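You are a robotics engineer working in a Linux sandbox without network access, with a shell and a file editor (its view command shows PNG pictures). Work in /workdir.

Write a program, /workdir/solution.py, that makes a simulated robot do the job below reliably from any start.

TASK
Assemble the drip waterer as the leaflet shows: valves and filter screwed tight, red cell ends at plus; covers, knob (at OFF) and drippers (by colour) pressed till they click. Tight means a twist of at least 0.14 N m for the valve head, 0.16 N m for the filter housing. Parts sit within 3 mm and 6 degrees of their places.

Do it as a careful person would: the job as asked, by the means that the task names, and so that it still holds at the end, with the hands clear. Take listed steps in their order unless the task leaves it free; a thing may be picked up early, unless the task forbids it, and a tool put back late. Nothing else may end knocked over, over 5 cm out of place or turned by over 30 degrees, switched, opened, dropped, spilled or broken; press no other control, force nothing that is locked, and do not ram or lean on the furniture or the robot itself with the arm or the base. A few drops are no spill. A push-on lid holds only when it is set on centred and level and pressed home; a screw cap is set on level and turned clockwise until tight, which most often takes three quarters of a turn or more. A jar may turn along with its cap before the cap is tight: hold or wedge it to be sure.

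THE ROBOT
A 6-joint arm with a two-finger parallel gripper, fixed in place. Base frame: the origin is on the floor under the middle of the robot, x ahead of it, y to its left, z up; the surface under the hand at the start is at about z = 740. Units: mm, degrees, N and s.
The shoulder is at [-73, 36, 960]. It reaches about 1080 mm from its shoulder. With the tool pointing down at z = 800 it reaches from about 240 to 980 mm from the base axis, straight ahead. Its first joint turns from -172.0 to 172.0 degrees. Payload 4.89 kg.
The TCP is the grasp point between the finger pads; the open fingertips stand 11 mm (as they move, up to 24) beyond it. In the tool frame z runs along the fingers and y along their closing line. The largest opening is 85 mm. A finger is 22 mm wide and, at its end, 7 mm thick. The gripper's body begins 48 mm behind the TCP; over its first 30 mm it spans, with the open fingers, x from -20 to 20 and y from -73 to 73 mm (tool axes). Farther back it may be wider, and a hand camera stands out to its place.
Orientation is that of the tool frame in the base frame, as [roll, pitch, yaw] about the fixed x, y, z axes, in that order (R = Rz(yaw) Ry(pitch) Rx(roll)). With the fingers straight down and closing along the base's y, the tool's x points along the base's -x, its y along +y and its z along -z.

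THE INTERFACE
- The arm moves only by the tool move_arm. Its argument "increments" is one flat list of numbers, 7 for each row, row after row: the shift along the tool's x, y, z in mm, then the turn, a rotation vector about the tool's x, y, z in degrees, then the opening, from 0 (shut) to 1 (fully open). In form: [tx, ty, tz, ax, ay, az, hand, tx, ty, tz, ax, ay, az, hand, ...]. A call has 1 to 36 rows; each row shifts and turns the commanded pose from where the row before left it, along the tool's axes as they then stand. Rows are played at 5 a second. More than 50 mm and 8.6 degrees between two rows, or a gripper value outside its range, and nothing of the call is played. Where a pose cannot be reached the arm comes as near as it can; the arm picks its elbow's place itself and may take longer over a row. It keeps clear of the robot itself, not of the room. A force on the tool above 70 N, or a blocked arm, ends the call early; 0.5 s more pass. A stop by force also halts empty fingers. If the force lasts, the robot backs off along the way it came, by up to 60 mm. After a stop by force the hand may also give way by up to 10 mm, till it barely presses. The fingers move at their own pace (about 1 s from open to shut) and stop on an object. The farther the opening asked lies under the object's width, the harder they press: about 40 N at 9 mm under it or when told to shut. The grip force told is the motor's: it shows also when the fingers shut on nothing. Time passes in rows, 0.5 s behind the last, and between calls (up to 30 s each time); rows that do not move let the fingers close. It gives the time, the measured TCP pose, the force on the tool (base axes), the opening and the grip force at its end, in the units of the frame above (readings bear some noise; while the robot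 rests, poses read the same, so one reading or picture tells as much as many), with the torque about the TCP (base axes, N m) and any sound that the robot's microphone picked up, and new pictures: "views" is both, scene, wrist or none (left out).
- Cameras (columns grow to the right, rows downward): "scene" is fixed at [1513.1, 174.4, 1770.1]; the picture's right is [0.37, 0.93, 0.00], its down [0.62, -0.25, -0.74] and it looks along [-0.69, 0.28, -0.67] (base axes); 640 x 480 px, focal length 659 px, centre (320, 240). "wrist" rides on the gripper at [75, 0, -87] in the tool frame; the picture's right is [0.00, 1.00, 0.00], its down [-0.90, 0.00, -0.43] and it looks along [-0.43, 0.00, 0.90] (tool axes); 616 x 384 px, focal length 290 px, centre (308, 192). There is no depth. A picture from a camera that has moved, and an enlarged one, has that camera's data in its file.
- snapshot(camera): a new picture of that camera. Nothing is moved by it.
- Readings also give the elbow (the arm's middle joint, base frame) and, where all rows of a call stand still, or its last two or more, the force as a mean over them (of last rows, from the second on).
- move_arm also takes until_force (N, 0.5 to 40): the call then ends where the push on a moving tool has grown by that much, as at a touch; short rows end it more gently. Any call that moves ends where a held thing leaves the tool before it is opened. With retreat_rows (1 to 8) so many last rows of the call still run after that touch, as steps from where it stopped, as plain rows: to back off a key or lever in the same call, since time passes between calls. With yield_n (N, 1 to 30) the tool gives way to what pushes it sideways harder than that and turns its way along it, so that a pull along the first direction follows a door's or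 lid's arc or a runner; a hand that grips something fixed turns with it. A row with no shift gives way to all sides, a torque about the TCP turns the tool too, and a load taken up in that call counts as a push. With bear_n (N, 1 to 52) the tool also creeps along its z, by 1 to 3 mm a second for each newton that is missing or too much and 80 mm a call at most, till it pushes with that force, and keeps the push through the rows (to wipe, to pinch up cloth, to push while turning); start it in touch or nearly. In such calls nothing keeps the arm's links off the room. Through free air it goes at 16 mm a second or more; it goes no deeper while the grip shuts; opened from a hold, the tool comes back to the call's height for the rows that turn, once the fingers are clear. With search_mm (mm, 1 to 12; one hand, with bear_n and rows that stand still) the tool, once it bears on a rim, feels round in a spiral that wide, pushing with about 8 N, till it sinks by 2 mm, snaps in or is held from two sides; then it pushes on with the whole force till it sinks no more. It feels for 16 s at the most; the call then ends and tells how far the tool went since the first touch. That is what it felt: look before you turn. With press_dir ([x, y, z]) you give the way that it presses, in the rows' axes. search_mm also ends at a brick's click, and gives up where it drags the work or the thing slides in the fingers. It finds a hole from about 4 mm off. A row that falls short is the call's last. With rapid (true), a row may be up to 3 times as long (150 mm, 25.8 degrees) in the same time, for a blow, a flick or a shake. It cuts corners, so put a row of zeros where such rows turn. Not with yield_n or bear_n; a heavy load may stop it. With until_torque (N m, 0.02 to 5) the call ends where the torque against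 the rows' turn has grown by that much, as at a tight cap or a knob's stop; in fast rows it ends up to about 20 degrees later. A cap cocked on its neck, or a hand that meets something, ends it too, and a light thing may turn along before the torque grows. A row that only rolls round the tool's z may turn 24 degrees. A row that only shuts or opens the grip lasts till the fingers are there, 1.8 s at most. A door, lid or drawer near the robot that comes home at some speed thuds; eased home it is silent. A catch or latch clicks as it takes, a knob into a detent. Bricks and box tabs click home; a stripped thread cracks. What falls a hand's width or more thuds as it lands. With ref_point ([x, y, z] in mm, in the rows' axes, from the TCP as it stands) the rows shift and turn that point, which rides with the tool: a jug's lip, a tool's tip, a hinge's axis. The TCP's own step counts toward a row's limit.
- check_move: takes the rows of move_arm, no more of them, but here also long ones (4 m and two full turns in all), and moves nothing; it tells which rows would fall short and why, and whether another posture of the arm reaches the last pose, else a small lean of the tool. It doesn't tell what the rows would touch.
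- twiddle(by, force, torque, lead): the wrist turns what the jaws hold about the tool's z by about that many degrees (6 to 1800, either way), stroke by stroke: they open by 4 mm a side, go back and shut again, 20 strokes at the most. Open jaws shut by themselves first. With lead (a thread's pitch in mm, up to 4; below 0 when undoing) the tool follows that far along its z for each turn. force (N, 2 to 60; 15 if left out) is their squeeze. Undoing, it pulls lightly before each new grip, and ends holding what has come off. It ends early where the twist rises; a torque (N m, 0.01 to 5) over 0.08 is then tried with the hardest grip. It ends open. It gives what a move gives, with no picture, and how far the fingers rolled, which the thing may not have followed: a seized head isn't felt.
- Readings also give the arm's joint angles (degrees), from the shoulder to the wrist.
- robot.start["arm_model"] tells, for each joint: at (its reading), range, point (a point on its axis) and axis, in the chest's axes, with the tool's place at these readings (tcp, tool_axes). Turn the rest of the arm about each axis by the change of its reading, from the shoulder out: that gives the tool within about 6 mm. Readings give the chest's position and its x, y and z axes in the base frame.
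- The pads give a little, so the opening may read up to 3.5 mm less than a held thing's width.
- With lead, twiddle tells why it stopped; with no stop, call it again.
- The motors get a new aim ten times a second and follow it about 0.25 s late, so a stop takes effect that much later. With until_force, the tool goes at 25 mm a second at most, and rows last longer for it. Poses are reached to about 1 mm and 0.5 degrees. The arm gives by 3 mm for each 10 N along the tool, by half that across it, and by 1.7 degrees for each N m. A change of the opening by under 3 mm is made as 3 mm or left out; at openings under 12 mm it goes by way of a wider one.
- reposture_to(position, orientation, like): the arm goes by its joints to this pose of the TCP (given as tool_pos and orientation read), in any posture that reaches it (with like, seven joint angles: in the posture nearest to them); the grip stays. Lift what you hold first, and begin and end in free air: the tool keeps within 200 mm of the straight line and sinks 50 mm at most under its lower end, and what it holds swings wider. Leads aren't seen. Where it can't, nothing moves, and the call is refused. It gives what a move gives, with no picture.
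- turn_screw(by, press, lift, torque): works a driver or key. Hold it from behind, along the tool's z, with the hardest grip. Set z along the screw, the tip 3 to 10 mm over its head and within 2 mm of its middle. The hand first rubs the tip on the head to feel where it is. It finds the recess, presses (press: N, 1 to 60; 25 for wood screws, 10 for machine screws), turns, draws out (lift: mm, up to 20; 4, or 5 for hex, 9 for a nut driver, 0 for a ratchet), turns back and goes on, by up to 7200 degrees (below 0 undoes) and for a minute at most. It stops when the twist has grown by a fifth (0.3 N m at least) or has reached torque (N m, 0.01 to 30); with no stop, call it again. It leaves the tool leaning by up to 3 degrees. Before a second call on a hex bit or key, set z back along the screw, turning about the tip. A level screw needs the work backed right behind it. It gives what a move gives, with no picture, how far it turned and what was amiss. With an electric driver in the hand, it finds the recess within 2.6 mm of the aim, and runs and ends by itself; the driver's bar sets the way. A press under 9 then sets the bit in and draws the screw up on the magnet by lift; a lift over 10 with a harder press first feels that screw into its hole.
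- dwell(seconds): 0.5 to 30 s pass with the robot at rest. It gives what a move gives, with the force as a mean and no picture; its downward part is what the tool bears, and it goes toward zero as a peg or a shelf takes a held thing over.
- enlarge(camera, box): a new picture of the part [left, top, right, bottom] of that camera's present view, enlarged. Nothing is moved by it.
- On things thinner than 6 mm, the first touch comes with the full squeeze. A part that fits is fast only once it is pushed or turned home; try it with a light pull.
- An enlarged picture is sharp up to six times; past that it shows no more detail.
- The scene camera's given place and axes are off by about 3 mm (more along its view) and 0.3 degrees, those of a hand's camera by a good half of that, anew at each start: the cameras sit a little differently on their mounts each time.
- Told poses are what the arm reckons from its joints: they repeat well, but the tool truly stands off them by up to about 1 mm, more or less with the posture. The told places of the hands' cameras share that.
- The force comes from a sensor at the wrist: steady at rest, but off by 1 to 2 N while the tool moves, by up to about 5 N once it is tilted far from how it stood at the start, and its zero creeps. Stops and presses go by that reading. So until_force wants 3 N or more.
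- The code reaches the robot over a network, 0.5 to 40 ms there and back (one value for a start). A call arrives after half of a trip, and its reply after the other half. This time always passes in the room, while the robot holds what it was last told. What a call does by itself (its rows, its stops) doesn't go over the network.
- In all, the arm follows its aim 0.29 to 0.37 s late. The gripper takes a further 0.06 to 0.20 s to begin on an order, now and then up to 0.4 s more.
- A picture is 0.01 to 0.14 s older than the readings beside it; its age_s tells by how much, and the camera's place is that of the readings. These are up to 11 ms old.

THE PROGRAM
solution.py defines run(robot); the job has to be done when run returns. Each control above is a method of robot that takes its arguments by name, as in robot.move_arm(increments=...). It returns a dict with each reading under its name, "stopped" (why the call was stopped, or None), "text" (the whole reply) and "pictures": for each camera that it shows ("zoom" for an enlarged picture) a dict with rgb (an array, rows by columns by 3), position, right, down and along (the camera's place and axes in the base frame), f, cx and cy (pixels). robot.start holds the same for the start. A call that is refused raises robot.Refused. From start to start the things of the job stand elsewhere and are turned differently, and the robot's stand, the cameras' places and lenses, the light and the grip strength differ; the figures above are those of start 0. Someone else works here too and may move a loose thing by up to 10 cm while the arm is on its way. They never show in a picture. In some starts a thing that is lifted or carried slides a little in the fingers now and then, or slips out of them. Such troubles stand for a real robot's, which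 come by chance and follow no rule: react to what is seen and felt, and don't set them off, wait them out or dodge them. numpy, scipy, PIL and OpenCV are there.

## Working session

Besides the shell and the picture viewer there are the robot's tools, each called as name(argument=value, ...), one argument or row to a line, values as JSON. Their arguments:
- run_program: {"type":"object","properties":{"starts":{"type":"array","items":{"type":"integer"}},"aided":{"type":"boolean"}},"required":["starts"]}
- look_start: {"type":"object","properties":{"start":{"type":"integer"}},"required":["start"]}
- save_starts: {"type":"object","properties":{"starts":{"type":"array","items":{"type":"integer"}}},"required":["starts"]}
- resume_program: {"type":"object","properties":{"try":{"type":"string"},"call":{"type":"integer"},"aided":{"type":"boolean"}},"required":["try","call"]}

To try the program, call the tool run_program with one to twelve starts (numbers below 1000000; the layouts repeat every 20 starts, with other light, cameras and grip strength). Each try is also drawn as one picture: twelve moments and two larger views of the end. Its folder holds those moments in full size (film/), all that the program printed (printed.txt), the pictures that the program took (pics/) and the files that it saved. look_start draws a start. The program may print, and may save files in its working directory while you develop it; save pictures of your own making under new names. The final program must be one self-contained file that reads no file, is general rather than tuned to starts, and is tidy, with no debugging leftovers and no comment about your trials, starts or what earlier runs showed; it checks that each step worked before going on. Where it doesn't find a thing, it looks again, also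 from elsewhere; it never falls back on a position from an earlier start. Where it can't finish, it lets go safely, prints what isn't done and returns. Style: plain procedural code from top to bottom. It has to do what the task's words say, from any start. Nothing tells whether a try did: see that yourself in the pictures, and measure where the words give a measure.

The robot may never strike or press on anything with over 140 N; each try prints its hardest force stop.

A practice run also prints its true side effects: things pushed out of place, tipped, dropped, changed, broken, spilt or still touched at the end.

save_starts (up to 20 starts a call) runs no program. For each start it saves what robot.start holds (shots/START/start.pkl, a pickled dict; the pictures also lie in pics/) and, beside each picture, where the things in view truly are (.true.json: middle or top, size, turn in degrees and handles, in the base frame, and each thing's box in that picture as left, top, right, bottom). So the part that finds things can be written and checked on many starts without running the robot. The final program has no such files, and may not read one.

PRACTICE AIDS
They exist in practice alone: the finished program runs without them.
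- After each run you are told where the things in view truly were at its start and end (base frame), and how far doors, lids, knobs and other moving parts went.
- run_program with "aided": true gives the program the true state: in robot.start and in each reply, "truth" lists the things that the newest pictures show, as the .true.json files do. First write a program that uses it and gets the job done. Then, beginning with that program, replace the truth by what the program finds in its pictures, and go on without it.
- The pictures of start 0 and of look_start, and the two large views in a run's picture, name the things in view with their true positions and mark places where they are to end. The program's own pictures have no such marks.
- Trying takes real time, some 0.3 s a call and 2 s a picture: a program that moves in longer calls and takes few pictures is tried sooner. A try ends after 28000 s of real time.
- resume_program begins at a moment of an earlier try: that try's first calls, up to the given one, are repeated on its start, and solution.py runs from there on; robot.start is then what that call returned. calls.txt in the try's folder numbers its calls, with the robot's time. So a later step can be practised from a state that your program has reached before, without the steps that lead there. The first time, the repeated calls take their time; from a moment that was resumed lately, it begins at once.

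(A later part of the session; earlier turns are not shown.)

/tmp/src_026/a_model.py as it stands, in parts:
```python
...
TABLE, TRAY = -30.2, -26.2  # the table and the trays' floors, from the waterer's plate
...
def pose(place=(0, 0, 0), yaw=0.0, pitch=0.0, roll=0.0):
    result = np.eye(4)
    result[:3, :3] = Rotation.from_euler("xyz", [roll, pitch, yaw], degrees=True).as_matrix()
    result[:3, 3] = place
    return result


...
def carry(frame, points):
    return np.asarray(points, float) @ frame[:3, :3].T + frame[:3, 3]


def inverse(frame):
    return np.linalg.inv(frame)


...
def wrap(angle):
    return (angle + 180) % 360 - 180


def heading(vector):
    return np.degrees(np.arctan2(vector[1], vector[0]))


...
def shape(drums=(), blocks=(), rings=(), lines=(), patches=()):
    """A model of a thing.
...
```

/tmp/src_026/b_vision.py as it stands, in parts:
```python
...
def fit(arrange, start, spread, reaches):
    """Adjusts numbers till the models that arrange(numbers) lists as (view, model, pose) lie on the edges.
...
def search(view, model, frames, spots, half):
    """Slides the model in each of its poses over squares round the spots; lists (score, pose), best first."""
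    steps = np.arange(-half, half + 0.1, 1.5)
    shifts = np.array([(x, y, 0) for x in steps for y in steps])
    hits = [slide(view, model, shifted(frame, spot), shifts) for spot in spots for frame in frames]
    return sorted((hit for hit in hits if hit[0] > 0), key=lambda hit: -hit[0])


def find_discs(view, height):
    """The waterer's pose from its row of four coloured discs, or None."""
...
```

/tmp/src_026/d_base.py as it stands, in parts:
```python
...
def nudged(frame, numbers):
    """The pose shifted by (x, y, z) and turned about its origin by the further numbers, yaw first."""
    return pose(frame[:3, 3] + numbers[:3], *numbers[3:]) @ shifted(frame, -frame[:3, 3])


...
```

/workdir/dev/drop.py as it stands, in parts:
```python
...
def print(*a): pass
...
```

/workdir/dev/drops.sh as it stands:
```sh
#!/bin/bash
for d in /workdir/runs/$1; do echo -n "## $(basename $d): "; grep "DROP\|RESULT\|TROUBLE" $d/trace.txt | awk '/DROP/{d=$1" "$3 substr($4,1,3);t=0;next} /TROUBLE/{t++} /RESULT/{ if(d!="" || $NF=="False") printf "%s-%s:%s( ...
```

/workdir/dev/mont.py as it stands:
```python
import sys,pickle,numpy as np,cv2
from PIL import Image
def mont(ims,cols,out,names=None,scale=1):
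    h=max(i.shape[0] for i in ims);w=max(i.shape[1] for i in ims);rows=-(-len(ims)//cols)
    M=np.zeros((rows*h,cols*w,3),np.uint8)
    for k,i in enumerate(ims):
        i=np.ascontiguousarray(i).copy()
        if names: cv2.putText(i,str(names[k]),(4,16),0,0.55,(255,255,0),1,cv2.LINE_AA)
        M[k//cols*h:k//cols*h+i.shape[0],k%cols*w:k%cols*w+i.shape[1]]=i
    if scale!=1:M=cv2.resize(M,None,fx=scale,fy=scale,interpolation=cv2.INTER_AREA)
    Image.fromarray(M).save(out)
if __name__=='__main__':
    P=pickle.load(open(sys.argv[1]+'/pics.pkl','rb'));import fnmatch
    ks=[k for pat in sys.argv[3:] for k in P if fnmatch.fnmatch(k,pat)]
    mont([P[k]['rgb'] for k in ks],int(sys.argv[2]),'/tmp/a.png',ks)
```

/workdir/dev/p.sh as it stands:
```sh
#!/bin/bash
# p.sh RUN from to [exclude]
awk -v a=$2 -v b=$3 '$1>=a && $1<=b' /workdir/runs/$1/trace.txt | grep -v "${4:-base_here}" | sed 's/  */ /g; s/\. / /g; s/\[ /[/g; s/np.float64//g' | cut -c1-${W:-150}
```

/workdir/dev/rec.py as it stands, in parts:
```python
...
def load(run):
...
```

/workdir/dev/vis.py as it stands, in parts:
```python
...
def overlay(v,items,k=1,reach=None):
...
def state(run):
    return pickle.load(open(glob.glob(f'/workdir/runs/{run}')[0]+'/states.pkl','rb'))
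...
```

run_program(
  starts=[58,62,65,66,67,68,69,70],
  aided=true,
)

```text
start 58: the program ran to its end; ended at 1240 s after 524 calls; force stops 0; side effects: none; picture: runs/026_start58/film.png
truly, at the start (base frame, mm): waterer base middle [525.0, 362.0, 764.0], turned 139.0 degrees; filter screen middle [711.0, 46.0, 764.0], turned 135.0 degrees; pump roller middle [373.0, 507.0, 751.0], turned 135.0 degrees; pump roller middle [337.0, 542.0, 751.0], turned 135.0 degrees; pump roller middle [302.0, 578.0, 751.0], turned 135.0 degrees; waterer cell middle [431.0, 601.0, 751.0], turned 135.0 degrees; waterer cell middle [396.0, 566.0, 751.0], turned 135.0 degrees; valve head middle [665.0, 184.0, 758.0], turned 135.0 degrees; dripper middle [757.0, 184.0, 755.0], turned 135.0 degrees; valve head middle [711.0, 138.0, 758.0], turned 135.0 degrees; dripper middle [753.0, 272.0, 755.0], turned 135.0 degrees; valve head middle [757.0, 92.0, 758.0], turned 135.0 degrees; dripper middle [803.0, 138.0, 755.0], turned 135.0 degrees; valve head middle [619.0, 138.0, 758.0], turned 135.0 degrees; dripper middle [711.0, 230.0, 755.0], turned 135.0 degrees; filter housing middle [665.0, 92.0, 768.0], turned 135.0 degrees
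truly, at the end (base frame, mm): waterer base middle [524.0, 360.0, 764.0], turned 139.0 degrees; filter screen middle [572.0, 248.0, 790.0], turned 105.0 degrees; valve head middle [543.0, 365.0, 785.0], turned -159.0 degrees; dripper middle [656.0, 335.0, 783.0], turned 135.0 degrees; valve head middle [504.0, 400.0, 785.0], turned 144.0 degrees; dripper middle [617.0, 370.0, 783.0], turned 90.0 degrees; valve head middle [582.0, 331.0, 785.0], turned -159.0 degrees; dripper middle [578.0, 404.0, 783.0], turned -164.0 degrees; valve head middle [621.0, 296.0, 785.0], turned 154.0 degrees; dripper middle [539.0, 439.0, 783.0], turned -164.0 degrees; filter housing middle [572.0, 248.0, 795.0], turned -52.0 degrees; pump cover middle [506.0, 306.0, 789.0], turned -180.0 degrees; cell cover middle [423.0, 379.0, 782.0], turned 139.0 degrees; timer knob middle [476.0, 465.0, 778.0], turned 146.0 degrees; right waterer parts tray middle [329.0, 563.0, 746.0], turned 135.0 degrees; drip waterer leaflet middle [360.0, 184.0, 873.0], turned 132.0 degrees

start 62: the program ran to its end; ended at 1412 s after 697 calls; force stops 0; side effects: none; picture: runs/026_start62/film.png
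truly, at the start (base frame, mm): waterer base middle [544.0, 517.0, 764.0], turned 140.0 degrees; filter screen middle [727.0, 199.0, 764.0], turned 139.0 degrees; pump roller middle [373.0, 648.0, 751.0], turned 135.0 degrees; pump roller middle [337.0, 684.0, 751.0], turned 135.0 degrees; pump roller middle [302.0, 719.0, 751.0], turned 135.0 degrees; waterer cell middle [409.0, 853.0, 747.0], turned 119.0 degrees; waterer cell middle [396.0, 707.0, 751.0], turned 135.0 degrees; valve head middle [671.0, 333.0, 758.0], turned 139.0 degrees; dripper middle [763.0, 339.0, 755.0], turned 139.0 degrees; valve head middle [720.0, 290.0, 758.0], turned 139.0 degrees; dripper middle [753.0, 427.0, 755.0], turned 139.0 degrees; valve head middle [769.0, 248.0, 758.0], turned 139.0 degrees; dripper middle [812.0, 297.0, 755.0], turned 139.0 degrees; valve head middle [629.0, 284.0, 758.0], turned 139.0 degrees; dripper middle [714.0, 382.0, 755.0], turned 139.0 degrees; filter housing middle [678.0, 241.0, 768.0], turned 139.0 degrees
truly, at the end (base frame, mm): waterer base middle [543.0, 516.0, 764.0], turned 139.0 degrees; filter screen middle [592.0, 404.0, 790.0], turned 151.0 degrees; pump roller middle [519.0, 477.0, 780.0], turned -152.0 degrees; pump roller middle [542.0, 458.0, 780.0], turned -135.0 degrees; pump roller middle [515.0, 448.0, 780.0], turned 152.0 degrees; valve head middle [601.0, 487.0, 785.0], turned -152.0 degrees; dripper middle [675.0, 492.0, 783.0], turned 139.0 degrees; valve head middle [641.0, 453.0, 785.0], turned 136.0 degrees; dripper middle [635.0, 526.0, 783.0], turned -176.0 degrees; valve head middle [523.0, 554.0, 785.0], turned 140.0 degrees; dripper middle [596.0, 560.0, 783.0], turned -161.0 degrees; valve head middle [562.0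, 521.0, 785.0], turned -4.0 degrees; dripper middle [557.0, 594.0, 783.0], turned -161.0 degrees; filter housing middle [592.0, 404.0, 795.0], turned -127.0 degrees; pump cover middle [525.0, 461.0, 789.0], turned 165.0 degrees; cell cover middle [442.0, 533.0, 782.0], turned 139.0 degrees

start 65: the program ran to its end; ended at 1750 s after 848 calls; force stops 0; side effects: none; picture: runs/026_start65/film.png
truly, at the start (base frame, mm): waterer base middle [461.0, 423.0, 764.0], turned 137.0 degrees; filter screen middle [640.0, 117.0, 764.0], turned 135.0 degrees; pump roller middle [302.0, 578.0, 751.0], turned 135.0 degrees; pump roller middle [267.0, 613.0, 751.0], turned 135.0 degrees; pump roller middle [231.0, 648.0, 751.0], turned 135.0 degrees; waterer cell middle [346.0, 753.0, 747.0], turned -57.0 degrees; waterer cell middle [325.0, 636.0, 751.0], turned 135.0 degrees; valve head middle [594.0, 255.0, 758.0], turned 135.0 degrees; dripper middle [686.0, 255.0, 755.0], turned 135.0 degrees; valve head middle [640.0, 209.0, 758.0], turned 135.0 degrees; dripper middle [682.0, 343.0, 755.0], turned 135.0 degrees; valve head middle [686.0, 163.0, 758.0], turned 135.0 degrees; dripper middle [732.0, 209.0, 755.0], turned 135.0 degrees; valve head middle [548.0, 209.0, 758.0], turned 135.0 degrees; dripper middle [640.0, 301.0, 755.0], turned 135.0 degrees; filter housing middle [594.0, 163.0, 768.0], turned 135.0 degrees
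truly, at the end (base frame, mm): waterer base middle [460.0, 422.0, 764.0], turned 137.0 degrees; filter screen middle [504.0, 308.0, 790.0], turned 132.0 degrees; pump roller middle [457.0, 363.0, 780.0], turned -156.0 degrees; pump roller middle [436.0, 384.0, 780.0], turned -165.0 degrees; pump roller middle [429.0, 355.0, 780.0], turned -55.0 degrees; valve head middle [441.0, 461.0, 785.0], turned 106.0 degrees; dripper middle [591.0, 393.0, 783.0], turned 135.0 degrees; valve head middle [479.0, 426.0, 785.0], turned 141.0 degrees; dripper middle [553.0, 428.0, 783.0], turned -40.0 degrees; valve head middle [517.0, 390.0, 785.0], turned 86.0 degrees; dripper middle [515.0, 464.0, 783.0], turned 106.0 degrees; valve head middle [555.0, 355.0, 785.0], turned 148.0 degrees; dripper middle [477.0, 499.0, 783.0], turned 151.0 degrees; filter housing middle [504.0, 308.0, 795.0], turned 127.0 degrees; pump cover middle [440.0, 368.0, 789.0], turned 135.0 degrees; cell cover middle [360.0, 443.0, 782.0], turned -43.0 degrees

start 66: the program ran to its end; ended at 1497 s after 699 calls; force stops 0; side effects: none; picture: runs/026_start66/film.png
truly, at the start (base frame, mm): waterer base middle [591.0, 355.0, 764.0], turned 142.0 degrees; filter screen middle [781.0, 46.0, 764.0], turned 135.0 degrees; pump roller middle [443.0, 507.0, 751.0], turned 135.0 degrees; pump roller middle [408.0, 542.0, 751.0], turned 135.0 degrees; pump roller middle [373.0, 578.0, 751.0], turned 135.0 degrees; waterer cell middle [502.0, 601.0, 751.0], turned 135.0 degrees; waterer cell middle [467.0, 566.0, 751.0], turned 135.0 degrees; valve head middle [735.0, 184.0, 758.0], turned 135.0 degrees; dripper middle [827.0, 184.0, 755.0], turned 135.0 degrees; valve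 head middle [781.0, 138.0, 758.0], turned 135.0 degrees; dripper middle [824.0, 272.0, 755.0], turned 135.0 degrees; valve head middle [827.0, 92.0, 758.0], turned 135.0 degrees; dripper middle [873.0, 138.0, 755.0], turned 135.0 degrees; valve head middle [689.0, 138.0, 758.0], turned 135.0 degrees; dripper middle [781.0, 230.0, 755.0], turned 135.0 degrees; filter housing middle [735.0, 92.0, 768.0], turned 135.0 degrees
truly, at the end (base frame, mm): waterer base middle [574.0, 386.0, 764.0], turned 143.0 degrees; filter screen middle [629.0, 277.0, 790.0], turned 9.0 degrees; pump roller middle [576.0, 328.0, 780.0], turned -150.0 degrees; pump roller middle [552.0, 347.0, 780.0], turned -161.0 degrees; valve head middle [633.0, 361.0, 785.0], turned -148.0 degrees; dripper middle [706.0, 370.0, 783.0], turned 134.0 degrees; valve head middle [592.0, 392.0, 785.0], turned -41.0 degrees; dripper middle [665.0, 402.0, 783.0], turned 175.0 degrees; valve head middle [551.0, 424.0, 785.0], turned 175.0 degrees; dripper middle [624.0, 434.0, 783.0], turned -161.0 degrees; valve head middle [675.0, 329.0, 785.0], turned -50.0 degrees; dripper middle [583.0, 465.0, 783.0], turned 70.0 degrees; filter housing middle [629.0, 278.0, 795.0], turned -159.0 degrees; pump cover middle [559.0, 331.0, 789.0], turned 138.0 degrees; cell cover middle [472.0, 398.0, 782.0], turned 143.0 degrees; timer knob middle [518.0, 487.0, 778.0], turned 142.0 degrees

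start 67: the program ran to its end; ended at 2277 s after 995 calls; force stops 0; side effects: drip waterer leaflet is still touched; picture: runs/026_start67/film.png
truly, at the start (base frame, mm): waterer base middle [599.0, 490.0, 764.0], turned 133.0 degrees; filter screen middle [781.0, 187.0, 764.0], turned 135.0 degrees; pump roller middle [443.0, 648.0, 751.0], turned 135.0 degrees; pump roller middle [408.0, 684.0, 751.0], turned 135.0 degrees; pump roller middle [373.0, 719.0, 751.0], turned 135.0 degrees; waterer cell middle [515.0, 817.0, 747.0], turned 45.0 degrees; waterer cell middle [467.0, 707.0, 751.0], turned 135.0 degrees; valve head middle [735.0, 325.0, 758.0], turned 135.0 degrees; dripper middle [827.0, 325.0, 755.0], turned 135.0 degrees; valve head middle [781.0, 279.0, 758.0], turned 135.0 degrees; dripper middle [824.0, 414.0, 755.0], turned 135.0 degrees; valve head middle [827.0, 233.0, 758.0], turned 135.0 degrees; dripper middle [873.0, 279.0, 755.0], turned 135.0 degrees; valve head middle [689.0, 279.0, 758.0], turned 135.0 degrees; dripper middle [781.0, 371.0, 755.0], turned 135.0 degrees; filter housing middle [735.0, 233.0, 768.0], turned 135.0 degrees
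truly, at the end (base frame, mm): waterer base middle [598.0, 490.0, 764.0], turned 133.0 degrees; filter screen middle [635.0, 373.0, 790.0], turned -95.0 degrees; pump roller middle [571.0, 454.0, 780.0], turned -63.0 degrees; pump roller middle [527.0, 459.0, 776.0], turned -158.0 degrees; waterer cell middle [488.0, 508.0, 781.0], turned 133.0 degrees; waterer cell middle [510.0, 527.0, 781.0], turned -47.0 degrees; valve head middle [617.0, 492.0, 785.0], turned -158.0 degrees; dripper middle [827.0, 325.0, 755.0], turned 135.0 degrees; valve head middle [582.0, 530.0, 785.0], turned -164.0 degrees; dripper middle [824.0, 414.0, 755.0], turned 135.0 degrees; valve head middle [653.0, 455.0, 785.0], turned -140.0 degrees; dripper middle [873.0, 279.0, 755.0], turned 135.0 degrees; valve head middle [688.0, 417.0, 785.0], turned -165.0 degrees; dripper middle [781.0, 371.0, 755.0], turned 135.0 degrees; filter housing middle [635.0, 373.0, 795.0], turned 144.0 degrees; pump cover middle [574.0, 437.0, 789.0], turned 43.0 degrees

start 68: the program ran to its end; ended at 2067 s after 1011 calls; force stops 0; side effects: none; picture: runs/026_start68/film.png
truly, at the start (base frame, mm): waterer base middle [460.0, 413.0, 764.0], turned 139.0 degrees; filter screen middle [640.0, 117.0, 764.0], turned 135.0 degrees; pump roller middle [302.0, 578.0, 751.0], turned 135.0 degrees; pump roller middle [267.0, 613.0, 751.0], turned 135.0 degrees; pump roller middle [231.0, 648.0, 751.0], turned 135.0 degrees; waterer cell middle [361.0, 672.0, 751.0], turned 135.0 degrees; waterer cell middle [325.0, 636.0, 751.0], turned 135.0 degrees; valve head middle [594.0, 255.0, 758.0], turned 135.0 degrees; dripper middle [686.0, 255.0, 755.0], turned 135.0 degrees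; valve head middle [640.0, 209.0, 758.0], turned 135.0 degrees; dripper middle [682.0, 343.0, 755.0], turned 135.0 degrees; valve head middle [686.0, 163.0, 758.0], turned 135.0 degrees; dripper middle [732.0, 209.0, 755.0], turned 135.0 degrees; valve head middle [548.0, 209.0, 758.0], turned 135.0 degrees; dripper middle [640.0, 301.0, 755.0], turned 135.0 degrees; filter housing middle [594.0, 163.0, 768.0], turned 135.0 degrees
truly, at the end (base frame, mm): waterer base middle [459.0, 413.0, 764.0], turned 139.0 degrees; filter screen middle [507.0, 300.0, 790.0], turned 105.0 degrees; pump roller middle [306.0, 518.0, 746.0], turned 13.0 degrees; pump roller middle [457.0, 354.0, 780.0], turned 161.0 degrees; valve head middle [439.0, 452.0, 785.0], turned -139.0 degrees; dripper middle [590.0, 388.0, 783.0], turned 171.0 degrees; valve head middle [556.0, 349.0, 785.0], turned -7.0 degrees; dripper middle [551.0, 422.0, 783.0], turned 171.0 degrees; valve head middle [478.0, 417.0, 785.0], turned 84.0 degrees; dripper middle [512.0, 456.0, 783.0], turned -165.0 degrees; valve head middle [517.0, 383.0, 785.0], turned -20.0 degrees; dripper middle [473.0, 491.0, 783.0], turned -164.0 degrees; filter housing middle [507.0, 300.0, 795.0], turned 93.0 degrees; pump cover middle [440.0, 358.0, 789.0], turned 135.0 degrees; cell cover middle [358.0, 431.0, 782.0], turned -41.0 degrees; timer knob middle [410.0, 517.0, 778.0], turned 138.0 degrees

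start 69: the program ran to its end; ended at 1370 s after 662 calls; force stops 0; side effects: drip waterer leaflet is still touched; picture: runs/026_start69/film.png
truly, at the start (base frame, mm): waterer base middle [552.0, 404.0, 764.0], turned 136.0 degrees; filter screen middle [753.0, 84.0, 764.0], turned 135.0 degrees; pump roller middle [408.0, 542.0, 751.0], turned 135.0 degrees; pump roller middle [373.0, 578.0, 751.0], turned 135.0 degrees; pump roller middle [337.0, 613.0, 751.0], turned 135.0 degrees; waterer cell middle [467.0, 636.0, 751.0], turned 135.0 degrees; waterer cell middle [431.0, 601.0, 751.0], turned 135.0 degrees; valve head middle [706.0, 222.0, 758.0], turned 135.0 degrees; dripper middle [798.0, 223.0, 755.0], turned 135.0 degrees; valve head middle [753.0, 176.0, 758.0], turned 135.0 degrees; dripper middle [794.0, 311.0, 755.0], turned 135.0 degrees; valve head middle [799.0, 131.0, 758.0], turned 135.0 degrees; dripper middle [845.0, 177.0, 755.0], turned 135.0 degrees; valve head middle [661.0, 176.0, 758.0], turned 135.0 degrees; dripper middle [752.0, 268.0, 755.0], turned 135.0 degrees; filter housing middle [707.0, 130.0, 768.0], turned 135.0 degrees
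truly, at the end (base frame, mm): waterer base middle [551.0, 403.0, 764.0], turned 136.0 degrees; filter screen middle [592.0, 288.0, 790.0], turned -180.0 degrees; pump roller middle [546.0, 345.0, 780.0], turned -157.0 degrees; pump roller middle [525.0, 366.0, 780.0], turned -164.0 degrees; pump roller middle [518.0, 338.0, 780.0], turned -160.0 degrees; valve head middle [533.0, 443.0, 785.0], turned -121.0 degrees; dripper middle [681.0, 371.0, 783.0], turned 135.0 degrees; valve head middle [570.0, 407.0, 785.0], turned 145.0 degrees; dripper middle [644.0, 407.0, 783.0], turned 173.0 degrees; valve head middle [607.0, 370.0, 785.0], turned 83.0 degrees; dripper middle [606.0, 444.0, 783.0], turned -90.0 degrees; valve head middle [644.0, 334.0, 785.0], turned -162.0 degrees; dripper middle [569.0, 480.0, 783.0], turned -164.0 degrees; filter housing middle [592.0, 288.0, 795.0], turned 8.0 degrees; pump cover middle [530.0, 350.0, 789.0], turned 34.0 degrees; cell cover middle [451.0, 427.0, 782.0], turned 136.0 degrees

start 70: the program ran to its end; ended at 1694 s after 821 calls; force stops 0; side effects: none; picture: runs/026_start70/film.png
truly, at the start (base frame, mm): waterer base middle [540.0, 364.0, 764.0], turned 136.0 degrees; filter screen middle [711.0, 46.0, 764.0], turned 135.0 degrees; pump roller middle [372.0, 507.0, 751.0], turned 135.0 degrees; pump roller middle [337.0, 542.0, 751.0], turned 135.0 degrees; pump roller middle [302.0, 578.0, 751.0], turned 135.0 degrees; waterer cell middle [448.0, 692.0, 747.0], turned -49.0 degrees; waterer cell middle [396.0, 566.0, 751.0], turned 135.0 degrees; valve head middle [665.0, 184.0, 758.0], turned 135.0 degrees; dripper middle [757.0, 184.0, 755.0], turned 135.0 degrees;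 valve head middle [711.0, 138.0, 758.0], turned 135.0 degrees; dripper middle [753.0, 273.0, 755.0], turned 135.0 degrees; valve head middle [757.0, 92.0, 758.0], turned 135.0 degrees; dripper middle [803.0, 138.0, 755.0], turned 135.0 degrees; valve head middle [619.0, 138.0, 758.0], turned 135.0 degrees; dripper middle [711.0, 230.0, 755.0], turned 135.0 degrees; filter housing middle [665.0, 92.0, 768.0], turned 135.0 degrees
truly, at the end (base frame, mm): waterer base middle [540.0, 364.0, 764.0], turned 135.0 degrees; filter screen middle [581.0, 249.0, 790.0], turned -58.0 degrees; pump roller middle [534.0, 307.0, 780.0], turned -164.0 degrees; valve head middle [559.0, 368.0, 785.0], turned -158.0 degrees; dripper middle [669.0, 332.0, 783.0], turned 86.0 degrees; valve head middle [522.0, 404.0, 785.0], turned 142.0 degrees; dripper middle [632.0, 368.0, 783.0], turned -133.0 degrees; valve head middle [596.0, 331.0, 785.0], turned -102.0 degrees; dripper middle [595.0, 405.0, 783.0], turned -166.0 degrees; valve head middle [633.0, 295.0, 785.0], turned -11.0 degrees; dripper middle [558.0, 441.0, 783.0], turned -172.0 degrees; filter housing middle [581.0, 249.0, 795.0], turned 139.0 degrees; pump cover middle [518.0, 311.0, 789.0], turned 165.0 degrees; cell cover middle [440.0, 388.0, 782.0], turned 135.0 degrees; timer knob middle [497.0, 471.0, 778.0], turned 136.0 degrees; right waterer parts tray middle [328.0, 562.0, 746.0], turned 135.0 degrees
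```

```bash
cd /workdir; dev/drops.sh '026*'; for d in runs/026*; do echo "# $d"; grep -h "TROUBLE\|>>" $d/trace.txt | grep -v "on purpose\|thud" | sed 's/^[0-9]* *//; s/>> [0-9.]* [0-9.]* //' | cut -c1-70 | sort | uniq -c | sort -rn | head -5; done
```

```text
## 026_start58: 
## 026_start62: 31 filterscr-107:ok(1) 123 filterhou-156:ok(0) 240 valvehea-272:ok(0) 393 cell[86-445:ok(0) 477 cell[96-512:ok(0) 661 knob[18-695:ok(0) 
## 026_start65: 32 filterscr-90:ok(0) 129 valvehea-166:ok(1) 204 valvehea-228:ok(0) 270 pumprol-312:ok(0) 501 cellcov-561:ok(0) 608 yellowdri-672:ok(0) 690 greendri-741:ok(0) 759 bluedri-800:ok(0) 816 knob[21-846:ok(0) 
## 026_start66: 31 filterscr-69:ok(0) 84 filterhou-130:ok(0) 175 valvehea-216:ok(0) 257 valvehea-309:ok(0) 600 bluedri-661:ok(0) 
## 026_start67: 31 filterscr-69:ok(0) 107 valvehea-147:ok(0) 208 valvehea-238:ok(0) 253 pumprol-330:ok(4) 345 pumprol-470:FAIL(7) 703 cell[96-792:ok(2) - cell-992:FAIL(10) 
## 026_start68: 62 filterhou-105:ok(0) 120 valvehea-183:ok(0) 198 valvehea-252:ok(1) 289 valvehea-347:ok(0) 362 pumprol-497:ok(5) - pump-658:FAIL(13) 764 cellcov-866:ok(2) 
## 026_start69: 62 filterhou-134:ok(0) 225 valvehea-253:ok(0) 341 pumpcov-385:ok(0) 517 yellowdri-551:ok(0) 566 greendri-598:ok(0) 
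## 026_start70: 34 filterscr-93:ok(0) 138 valvehea-183:ok(2) 198 valvehea-244:ok(0) 356 pumprol-420:FAIL(7) 460 cell[10-499:ok(0) 515 cell[-547:ok(0) 596 reddri-660:ok(0) 675 yellowdri-710:ok(0) 781 knob[10-819:ok(0) 
# runs/026_start58
      1 TROUBLE it is no longer where it was seen
# runs/026_start62
      1 TROUBLE the fingers met something
      1 TROUBLE it is no longer where it was seen
# runs/026_start65
      1 TROUBLE the fingers met something
      1 TROUBLE it is no longer where it was seen
# runs/026_start66
# runs/026_start67
     13 TROUBLE the fingers met something
      8 TROUBLE it is nowhere in sight
      2 TROUBLE the grip missed
      2 TROUBLE it left the fingers
      1 TROUBLE stopped in row 15: the arm was blocked; the commanded pose is 
# runs/026_start68
     12 TROUBLE the fingers met something
      3 TROUBLE it is no longer where it was seen
      1 TROUBLE it left the fingers
      1 None stopped in row 15: the held thing left the tool; the commanded po
# runs/026_start69
      1 None stopped in row 1: the arm was blocked; the commanded pose is now 
# runs/026_start70
      7 TROUBLE the fingers cannot get at it
      2 TROUBLE it is no longer where it was seen
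```

```bash
cd /workdir && grep -n "blocked" runs/026_start69/trace.txt runs/026_start67/trace.txt | cut -c1-200; dev/p.sh 026_start69 630 670; cat > /tmp/mv.py <<'E'
import sys;sys.path.insert(0,'/workdir/dev')
exec(open('/workdir/dev/vis.py').read())
run=sys.argv[1];st,log,_=load(run);S=state(run);a,b=int(sys.argv[2]),int(sys.argv[3]);B=S[max((k for k in S if k[0]<=a),key=lambda k:k[0])]['base']
for n in range(a,min(b,len(log))+1):
    m,k,r=log[n-1]
    if m=='move_arm':
        T=inverse(B)@pose(r['tool_pos'],*r['orientation'][::-1])
        print(n,len(k['increments'])//7,k.get('until_force',''),T[:3,3].round(),'yaw %d tilt %d'%(heading(T[:3,1])+90,np.degrees(np.arccos(-T[2,2].clip(-1,1)))),'w',r['width'],'F',np.round(r['contact_force']),'elbow',carry(inverse(B),r['elbow']).round(),(r['stopped'] or '')[:40])
E
python3 /tmp/mv.py 026_start69 640 670
```

```text
runs/026_start69/trace.txt:198:355   >> 878.0 20.0 None stopped in row 1: the arm was blocked; the commanded pose is now the measured one
runs/026_start67/trace.txt:241:355   >> 876.8 23.9 None stopped in row 15: the arm was blocked; the commanded pose is now the measured one
runs/026_start67/trace.txt:242:355 TROUBLE stopped in row 15: the arm was blocked; the commanded pose is now the measured one
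630 candidates [322 -78 -22 0.73 0.94] [109 71 7 0.26 0.47] [-10 51 7 0.23 0.54] [-21 -20 7 0.25 0.41] [22 -25 7 0.27 0.37] [410 -152 -21 0 0.]
632 recognise [322.31 -75.49 -26.04] [0.96] 0.86
632 plan 690 True 30 0 (False, 0) 7.5 0.07
634 closer [322.35 -75.57 -26.61] [0.93 0.86]
637 grip 29.5 [0.19 0.24 -0.73] 1237.1
641 in hand [0.15 -0.29 0.02 0.29 1.29] [0.85] [0.17 0 26.61]
645 touch 8.37 [0.53 -0.18 8.38] False
646 felt 1.77 [-0.3 0.26 1.77] False it sank and bears again, or is h
647 press 12 1.77 False
648 press 22 1.57 False
656 top press 25 1.7 False
657 top press 40 0.4 True
661 seated [0 -0.05 0.24 -0.53] [0.97] [0.94]
661 RESULT knob True
642 1  [104. -44.  39.] yaw 79 tilt 0 w 29.5 F [-0.  1. -0.] elbow [ 35. 376. 526.] 
643 1  [105. -45.  39.] yaw 79 tilt 0 w 29.5 F [-1.  1. -1.] elbow [ 36. 375. 526.] 
644 1  [105. -44.  39.] yaw 79 tilt 0 w 29.5 F [-1.  1. -1.] elbow [ 36. 375. 526.] 
645 11 4 [105. -45.  35.] yaw 79 tilt 0 w 29.5 F [-0.  1.  0.] elbow [ 35. 373. 525.] stopped in row 6: the force on the tool 
646 1  [104. -44.  28.] yaw 79 tilt 0 w 29.5 F [-0.  0. -0.] elbow [ 34. 372. 523.] stopped in row 1: it sank and bears agai
647 15 12 [104. -44.  28.] yaw 79 tilt 0 w 29.5 F [-1. -0. -1.] elbow [ 34. 372. 523.] stopped in row 8: the force on the tool 
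648 15 22 [104. -44.  28.] yaw 79 tilt 1 w 29.5 F [-0.  0.  0.] elbow [ 35. 372. 524.] stopped in row 12: the force on the tool
649 1  [104. -44.  28.] yaw 79 tilt 1 w 29.5 F [-0.  0. -0.] elbow [ 35. 372. 524.] 
650 1  [104. -44.  28.] yaw 79 tilt 0 w 37.3 F [ 0.  1. -1.] elbow [ 35. 371. 523.] 
651 2  [104. -43.  52.] yaw 79 tilt 0 w 37.6 F [-1.  1. -1.] elbow [ 36. 384. 533.] 
652 4  [104. -44.  60.] yaw 90 tilt 0 w 37.3 F [-1.  0. -0.] elbow [ 37. 386. 534.] 
653 1  [104. -44.  60.] yaw 90 tilt 0 w 0.0 F [-1.  0. -0.] elbow [ 37. 386. 534.] 
654 1  [104. -45.  57.] yaw 90 tilt 0 w 0.0 F [-0.  1. -0.] elbow [ 36. 383. 533.] 
655 8 5 [104. -44.  41.] yaw 90 tilt 0 w 0.0 F [-1.  1. -0.] elbow [ 35. 376. 527.] stopped in row 7: the force on the tool 
656 24 25 [104. -45.  41.] yaw 90 tilt 0 w 0.0 F [-1.  0.  2.] elbow [ 35. 376. 527.] stopped in row 14: the force on the tool
657 24 40 [105. -44.  39.] yaw 90 tilt 0 w 0.0 F [-1.  1.  2.] elbow [ 35. 376. 526.] stopped in row 19: the force on the tool
658 1  [105. -44.  64.] yaw 90 tilt 0 w 0.0 F [-1.  1. -1.] elbow [ 37. 388. 536.] 
659 5  [105. -44.  64.] yaw 90 tilt 0 w 43.2 F [-1.  1. -1.] elbow [ 37. 387. 536.] 
662 2  [104. -44. 124.] yaw 90 tilt 0 w 43.2 F [ 0.  1. -1.] elbow [ 40. 415. 553.] 
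```

View /workdir/runs/026_start69/film.png

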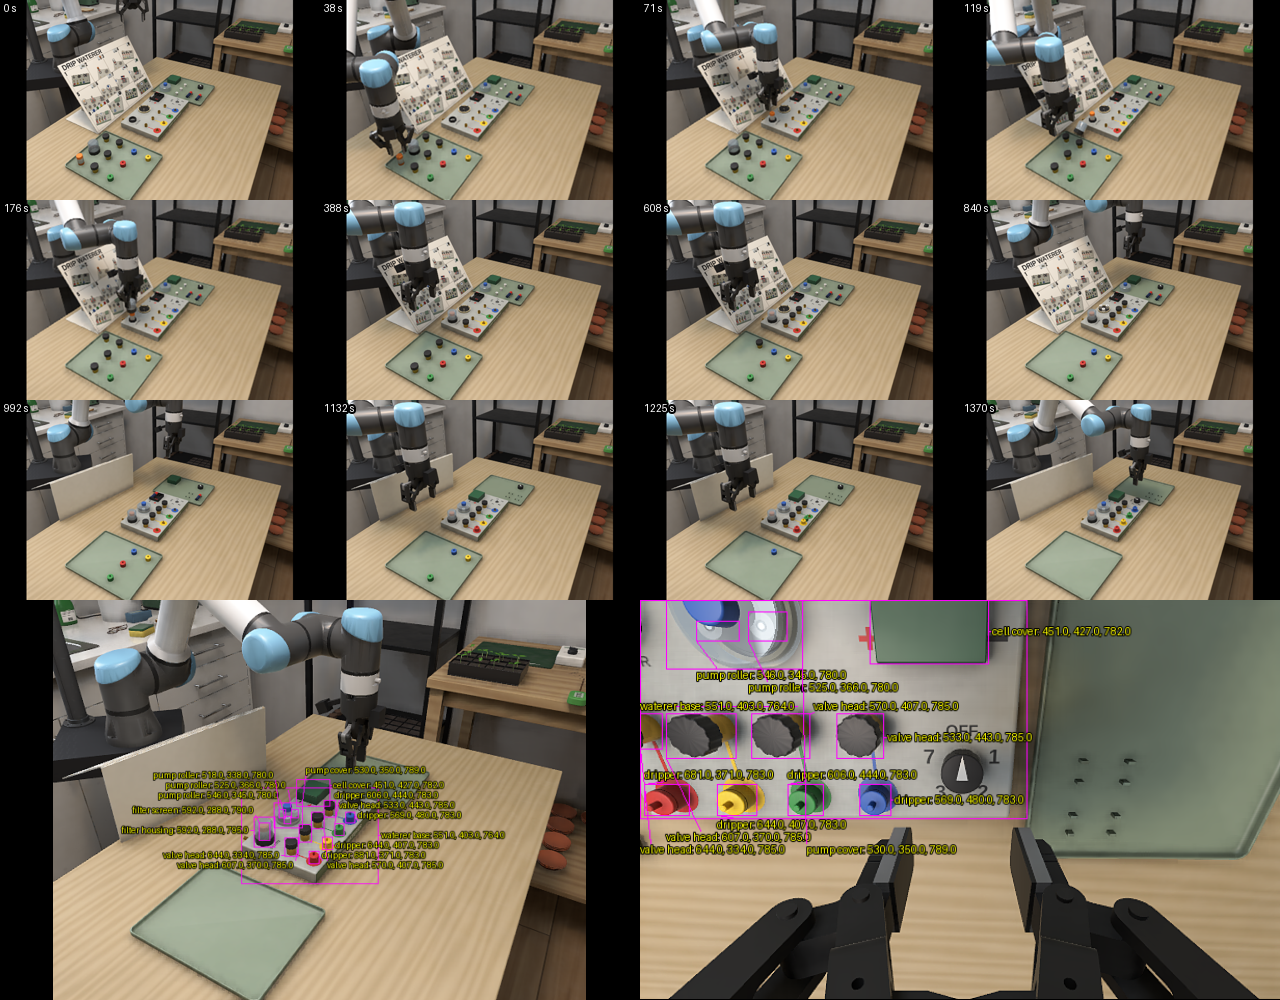

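```bash
cd /workdir && python3 dev/story.py 026_start69 'pump cover' 341 385 | cut -c1-1200; python3 /tmp/mv.py 026_start69 345 360; python3 dev/story.py 026_start67 'roller' 345 356 | cut -c1-1200; python3 /tmp/mv.py 026_start67 348 357; python3 - <<'E'
import sys;sys.path.insert(0,'/workdir/dev')
exec(open('/workdir/dev/vis.py').read())
for run in ('026_start69','026_start67'):
    st,log,_=load(run);S=state(run);B=S[max((k for k in S if k[0]<=300),key=lambda k:k[0])]['base'];last=None
    for n,(m,k,r) in enumerate(log):
        for t in r.get('truth',[]):
            if 'leaflet' in t['name']:
                p=carry(inverse(B),t['centre']).round()
                if last is None or abs(p-last).max()>3: print(run,n+1,p,t['tilt'],round(wrap(t['yaw']-heading(B[:3,0]))),t.get('size'));last=p
E
```

```text
## 026_start69 pump cover
341 DROP pump cover [-25 55 111] | 341 TROUBLE dropped on purpose | 346 change [33 75 10] 0.79 | 346 change [212 74 -18] 0.64 | 346 change [64 103 -18] 0.34 | 346 change [-18 79 10] 0.14 | 346 change [263 98 -18] 0.13 | 346 change [52 32 10] 0.1 | 346 change [3 117 -18] 0.08 | 346 change [218 127 -18] 0.06 | 346 change [46 83 10] 0.4 | 346 change [218 77 -18] 0.18 | 350 study [39 77 25 14 138 0.97 0.92 0.9] | 350 plan 690 False 13 12 (False, 0) 6.5 0.5 | 352 closer [42.57 73.52 7.14] [0.96 0.93 0.74] | 355 >> 878.0 20.0 None stopped in row 1: the arm was blocked; the commanded pose is now the measured | 355 grip 20.0 [2.25 1.24 5.46] 1359.0 | 356 aside ((8.318519340066855), 0) | 366 study [95 -3 18 0 0 0.84 0.93 0.96] | 366 plan 690 True 60 0 (False, 0) 6.5 0.09 | 368 closer [94.46 -3.18 -0.3] [0.86 0.93 0.89] | 371 grip 19.6 [0.24 0.27 0.1] 1319.9 | 377 touch 5.6 [0.11 0.09 5.6] False | 378 felt 1.1 [0.18 -0.98 1.11] False it sank and bears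 again, or is h | 379 press 12 -0.1 True | 385 RESULT pump cover True | 385 == cell 931.5
347 9  [32. 31. 86.] yaw 89 tilt 0 w 85.1 F [-0.  1. -1.] elbow [ 22. 456. 573.] 
349 4  [-32.  31.  86.] yaw 89 tilt 0 w 85.1 F [ 0.  1. -1.] elbow [  1. 455. 571.] 
351 14  [36. 83. 81.] yaw 13 tilt 11 w 30.1 F [-1.  1. -1.] elbow [ 27. 510. 595.] 
353 1  [36. 82. 75.] yaw 13 tilt 11 w 30.1 F [-1.  1. -1.] elbow [ 26. 506. 593.] 
354 7 5 [35. 81. 61.] yaw 13 tilt 12 w 30.1 F [-2.  1. -1.] elbow [ 21. 494. 589.] 
355 1  [35. 80. 62.] yaw 13 tilt 12 w 20.0 F [-1.  1. -1.] elbow [ 22. 494. 589.] stopped in row 1: the arm was blocked; t
356 3  [35. 80. 80.] yaw 13 tilt 12 w 20.0 F [-0.  2. -1.] elbow [ 26. 508. 594.] 
357 28  [92. -3. 71.] yaw 179 tilt 8 w 20.0 F [-0.  1. -1.] elbow [ 25. 424. 558.] 
358 11 3 [93. -3. 58.] yaw 179 tilt 8 w 20.0 F [-0.  1.  0.] elbow [ 23. 417. 553.] stopped in row 9: the force on the tool 
359 1  [93. -3. 58.] yaw 179 tilt 8 w 20.0 F [-0.  1.  0.] elbow [ 23. 417. 553.] 
360 1  [93. -3. 58.] yaw 179 tilt 8 w 30.4 F [-0.  1.  0.] elbow [ 23. 417. 553.] 
## 026_start67 roller
345   TRUE [23, 74, 7] tilt 90 yaw 68 | 345 DROP pump roller [-38 47 89] | 345 TROUBLE dropped on purpose | 350 change [34 74 7] 0.94 | 350 change [19 76 7] 0.77 | 350 change [33 88 7] 0.36 | 350 change [324 17 -21] 0.25 | 350 change [39 62 7] 0.23 | 350 change [20 61 7] 0.17 | 350 change [50 79 7] 0.13 | 350 change [19 90 7] 0.05 | 350 change [18 58 7] 0.71 | 350 change [41 70 7] 0.22 | 350 change [24 42 7] 0.14 | 350 change [8 72 7] 0.08 | 354 study [23 75 7 87 158 0.83 0.85 1] | 354 plan 80 False 158 25 (False, -9) 5.24 0.69 | 355 >> 876.8 23.9 None stopped in row 15: the arm was blocked; the commanded pose is now the measure | 355 TROUBLE stopped in row 15: the arm was blocked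; the commanded pose is now the measured one
348 12  [250.  60. 175.] yaw 90 tilt 0 w 85.1 F [0. 0. 0.] elbow [ 52. 503. 549.] 
351 9  [34. 29. 86.] yaw 90 tilt 0 w 85.1 F [-0.  0. -0.] elbow [-24. 478. 533.] 
353 4  [-31.  29.  87.] yaw 89 tilt 0 w 85.1 F [ 1.  0. -1.] elbow [-47. 482. 532.] 
355 15  [18. 72. 65.] yaw 158 tilt 24 w 23.9 F [-0.  1.  1.] elbow [-61. 517. 553.] stopped in row 15: the arm was blocked; 
356 1  [19. 72. 85.] yaw 158 tilt 24 w 23.9 F [0. 1. 0.] elbow [-57. 529. 560.] 
357 1  [19. 72. 85.] yaw 158 tilt 24 w 85.1 F [-0.  1.  0.] elbow [-57. 529. 560.] 
```

```bash
cd /workdir && cat > /tmp/arm.py <<'E'
import sys;sys.path.insert(0,'/workdir/dev')
exec(open('/workdir/dev/vis.py').read())
import json
def fk(st,q):
    A=st['arm_model'];T=np.eye(4);pts=[]
    for p,a,q0,qq in zip(A['point'],A['axis'],A['at'],q):
        p=np.array(p,float);pts.append(carry(T,p)+st['chest position'])
        R=np.eye(4);R[:3,:3]=Rotation.from_rotvec(np.array(a)*np.radians(qq-q0)).as_matrix();R[:3,3]=p-R[:3,:3]@p;T=T@R
    pts.append(carry(T,A['tcp'])+st['chest position'])
    return np.array(pts)
if __name__=='__main__':
    st,log,_=load('026_start69');print({k:np.round(v,2).tolist() for k,v in st['arm_model'].items() if k in('point','axis','tcp','at')})
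    for run,ns in (('026_start69',(349,354)),('026_start67',(355,))):
        st,log,_=load(run);S=state(run);B=S[max((k for k in S if k[0]<=300),key=lambda k:k[0])]['base']
        for n in ns: print(run,n,carry(inverse(B),fk(st,log[n-1][2]['joint angles'])).round().astype(int).tolist())
    rows=[]
    for f in sorted(glob.glob('/workdir/shots/*/pics/*scene*.true.json'))+sorted(glob.glob('/workdir/shots/*/*scene*.true.json')):
        T=json.load(open(f));T=T if isinstance(T,list) else T.get('things',T)
        L=[t for t in T if 'leaflet' in t['name']];W=[t for t in T if 'base' in t['name']]
        if L and W: rows.append((f.split('/')[3],carry(inverse(pose(W[0]['centre'],W[0]['yaw'])),L[0]['centre']).round(),round(wrap(L[0]['yaw']-W[0]['yaw'])),L[0].get('size')))
    print(len(rows),rows[:8])
E
python3 /tmp/arm.py
```

```text
{'at': [42.83, -13.51, 0.0, 109.51, 96.02, 89.91, 42.92], 'point': [[60.0, 0.0, 0.0], [-33.8, 101.2, 0.0], [-33.8, 101.2, 0.0], [-17.6, -62.4, 413.2], [268.3, 202.7, 372.3], [182.0, 295.8, 372.3], [255.2, 363.9, 272.4]], 'axis': [[0.0, 0.0, 1.0], [-0.68, 0.73, 0.0], [0.0, 0.0, 0.0], [-0.68, 0.73, 0.0], [0.68, -0.73, 0.0], [-0.73, -0.68, -0.0], [-0.0, 0.0, -1.0]], 'tcp': [255.1, 364.1, 130.3]}
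026_start69 349 [[65, 634, 190], [193, 583, 190], [193, 583, 190], [1, 456, 571], [-114, 171, 328], [4, 123, 328], [-33, 31, 228], [-33, 31, 86]]
026_start69 354 [[65, 634, 190], [195, 587, 190], [195, 587, 190], [21, 494, 589], [-62, 267, 280], [57, 223, 280], [28, 110, 200], [35, 80, 61]]
026_start67 355 [[10, 729, 191], [140, 682, 191], [140, 682, 191], [-60, 517, 552], [-157, 251, 282], [-38, 207, 282], [-34, 96, 194], [20, 72, 65]]
0 []
```

```bash
cd /workdir && ls shots/900 shots/900/*/ | head; grep -l leaflet -r shots --include=*.json | wc -l; grep -l leaflet -r runs start0 pics --include=*.json --include=*.txt 2>/dev/null | head -5; cat > /tmp/lf.py <<'E'
exec(open('/tmp/arm.py').read().split("if __name__")[0])
for d in sorted(glob.glob('/workdir/runs/0[12]*')):
    try: st,log,_=pickle.load(open(d+'/rec.pkl','rb'));S=state(d.split('/')[-1])
    except Exception: continue
    if not S: continue
    B=S[min(S,key=lambda k:abs(k[0]-20))]['base'];out=[];last=None
    for n,(m,k,r) in enumerate(log):
        for t in r.get('truth',[]):
            if 'leaflet' in t['name']:
                p=carry(inverse(B),t['centre']).round()
                if last is None or abs(p-last).max()>2: out.append((n+1,p.astype(int).tolist(),round(wrap(t['yaw']-heading(B[:3,0])))));last=p;T=t
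    if out: print(d[-11:],out[:4])
print(T)
E
python3 /tmp/lf.py | tail -30
```

```text
shots/900:
pics
start.pkl

shots/900/pics/:
000_scene.json
000_scene.png
000_scene.true.json
000_wrist.json
000_wrist.png
0
026_start65 [(576, [15, 236, 103], -2)]
{'name': 'drip waterer leaflet', 'centre': [290.0, 262.0, 873.0], 'size': [420.0, 193.0, 265.0], 'yaw': 135.0, 'tilt': 0, 'foot_top_z': [740.0, 1005.0]}
```

```bash
cd /workdir && cat > /tmp/lf2.py <<'E'
exec(open('/tmp/arm.py').read().split("if __name__")[0])
exec(open('/workdir/src/d_base.py').read())
LEAFLET=shape(lines=[[(-210,0,0),(0,0,0),(210,0,0),(210,141,265),(0,141,265),(-210,141,265),(-210,0,0)]],patches=[("grey",[(x,141*k,265*k) for x in range(-200,201,40) for k in (0.03,0.5,0.97)])])
def one(d):
    st=pickle.load(open(d+'/start.pkl','rb'));p=st['pictures']['scene'];v=V(p)
    B=find_discs(v,770.2)
    if B is None: return d[-3:],None,None,None,None
    t=time.time()
    frames=[pose(yaw=heading(B[:3,0])+k) for k in range(-16,17,1)]
    hits=search(v,LEAFLET,frames,[carry(B,(0,145,TABLE))],45)
    if not hits: return d[-3:],None,None,None,None
    F=hits[0][1]
    x,sup=fit(lambda x:[(v,LEAFLET,nudged(F,x))],np.zeros(4),[5,5,3,2],[8,5,3])
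    F=nudged(F,x);L=inverse(B)@F
    return d[-3:],np.r_[L[:3,3],heading(L[:3,0]),heading(F[:3,0])].round(),round(hits[0][0],2),round(sup[0],2),overlay(v,[(LEAFLET,F)])
if __name__=='__main__':
    from multiprocessing import Pool
    with Pool(2) as p: R=p.map(one,sorted(glob.glob('/workdir/shots/9*')))
    pickle.dump(R,open('/tmp/lf.pkl','wb'))
    by={}
    for r in R: by.setdefault(int(r[0])%20,[]).append('-' if r[1] is None else '%d,%d,%d,%d s%.2f/%.2f'%(*r[1][[0,1,3,4]],r[2],r[3]))
    for k in sorted(by): print(k,' | '.join(by[k]))
    mont([r[4] for r in R[:6] if r[4] is not None],3,'/tmp/a.png',None,0.75)
E
time python3 /tmp/lf2.py
```

```text
Traceback (most recent call last):
  File "/tmp/lf2.py", line 21, in <module>
    for r in R: by.setdefault(int(r[0])%20,[]).append('-' if r[1] is None else '%d,%d,%d,%d s%.2f/%.2f'%(*r[1][[0,1,3,4]],r[2],r[3]))
                              ~~~^^^^^^
ValueError: invalid literal for int() with base 10: 's/9'

real	1m8.002s
user	1m57.206s
sys	0m10.286s
```

View /tmp/a.png

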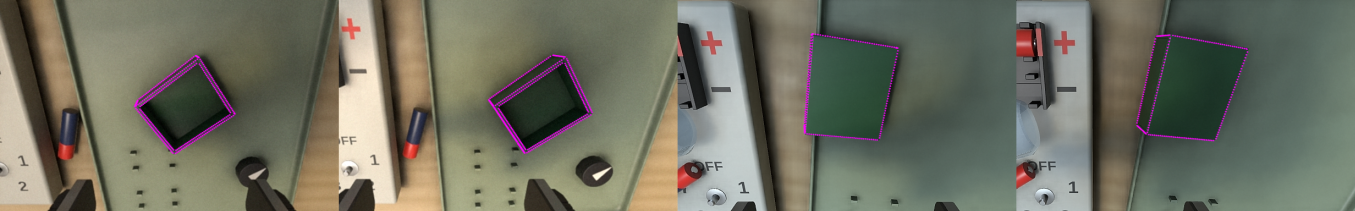

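```bash
cd /workdir && sed -i "s#d\[-3:\]#d.split('/')[-1]#g; s#shots/9\*#shots/*#" /tmp/lf2.py && python3 /tmp/lf2.py
```

```text
0 -18,156,8,135 s0.50/0.60 | -23,154,9,135 s0.50/0.74 | -23,140,8,135 s0.75/0.84 | -22,144,8,135 s0.65/0.75
1 -11,129,2,135 s0.37/0.99 | -21,122,2,135 s0.51/0.81 | -21,123,2,135 s0.54/0.80 | -11,127,1,135 s0.67/0.84
2 9,171,-4,135 s0.46/0.62 | 7,165,-4,135 s0.27/0.99 | 7,165,-4,135 s0.50/0.73 | 6,169,-3,135 s0.43/0.92
3 -5,175,3,136 s0.18/0.71 | -10,165,2,135 s0.42/0.92 | -8,166,2,135 s0.37/0.66 | -9,164,2,135 s0.50/0.99
4 7,129,-9,135 s0.44/0.69 | 17,141,-9,135 s0.59/0.73 | 19,146,-9,135 s0.54/0.68 | 13,133,-8,135 s0.30/0.89
5 14,152,-1,135 s0.32/0.53 | 7,142,-1,135 s0.51/0.74 | 3,140,0,135 s0.40/0.88 | 5,141,-1,135 s0.35/0.95
6 -3,157,-6,135 s0.50/0.84 | -17,145,-6,135 s0.31/0.91 | -16,145,-6,135 s0.59/0.74 | -20,143,-5,135 s0.39/0.78
7 -1,150,3,135 s0.51/0.71 | -4,136,3,135 s0.73/0.87 | -4,137,3,135 s0.50/0.76 | -4,137,3,135 s0.50/0.73
8 16,133,-3,135 s0.38/0.66 | 14,132,-2,135 s0.43/0.89 | 17,137,-2,135 s0.40/0.66 | 10,129,-3,135 s0.51/0.81
9 -19,144,0,135 s0.42/0.76 | -20,143,1,135 s0.37/1.00 | -21,141,1,135 s0.41/0.79 | -19,142,0,135 s0.38/0.85
10 -1,156,1,135 s0.39/0.77 | -3,155,0,135 s0.65/0.81 | 14,178,1,136 s0.48/0.60 | 0,158,0,135 s0.47/0.83
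11 -7,146,-2,135 s0.50/0.81 | -5,139,-3,135 s0.34/0.78 | 5,154,-3,135 s0.51/0.72 | -7,139,-2,135 s0.34/1.00
12 -4,137,-4,135 s0.49/0.74 | -6,138,-3,135 s0.45/0.75 | -13,132,-4,135 s0.49/0.88 | -23,133,-3,135 s0.42/0.74
13 13,141,-7,136 s0.49/0.57 | 16,146,-7,135 s0.52/0.68 | 14,144,-7,135 s0.42/0.79 | 14,145,-7,135 s0.44/0.75
14 0,154,-3,135 s0.47/0.71 | 1,154,-3,135 s0.44/0.80 | 1,152,-3,135 s0.25/0.88 | 2,152,-3,135 s0.40/1.00
15 -23,127,5,135 s0.29/0.72 | -13,144,5,135 s0.45/0.79 | -13,130,5,135 s0.32/0.82 | -11,142,5,135 s0.58/0.73
16 15,136,-5,135 s0.49/0.68 | 14,129,-4,135 s0.32/0.61 | 11,129,-4,135 s0.25/0.85 | 12,132,-4,135 s0.61/0.86
17 13,144,-4,135 s0.36/0.85 | 14,143,-4,135 s0.51/0.78 | 14,150,-4,135 s0.55/0.84 | 8,141,-4,135 s0.52/0.85
18 -1,144,-3,135 s0.50/0.71 | -5,138,-3,135 s0.43/0.85 | 1,145,-3,135 s0.38/0.70 | -2,143,-2,135 s0.30/0.80
19 -5,159,4,135 s0.49/0.77 | -11,153,4,135 s0.52/0.84 | -5,159,4,135 s0.41/0.90 | 8,176,4,135 s0.51/0.61
```

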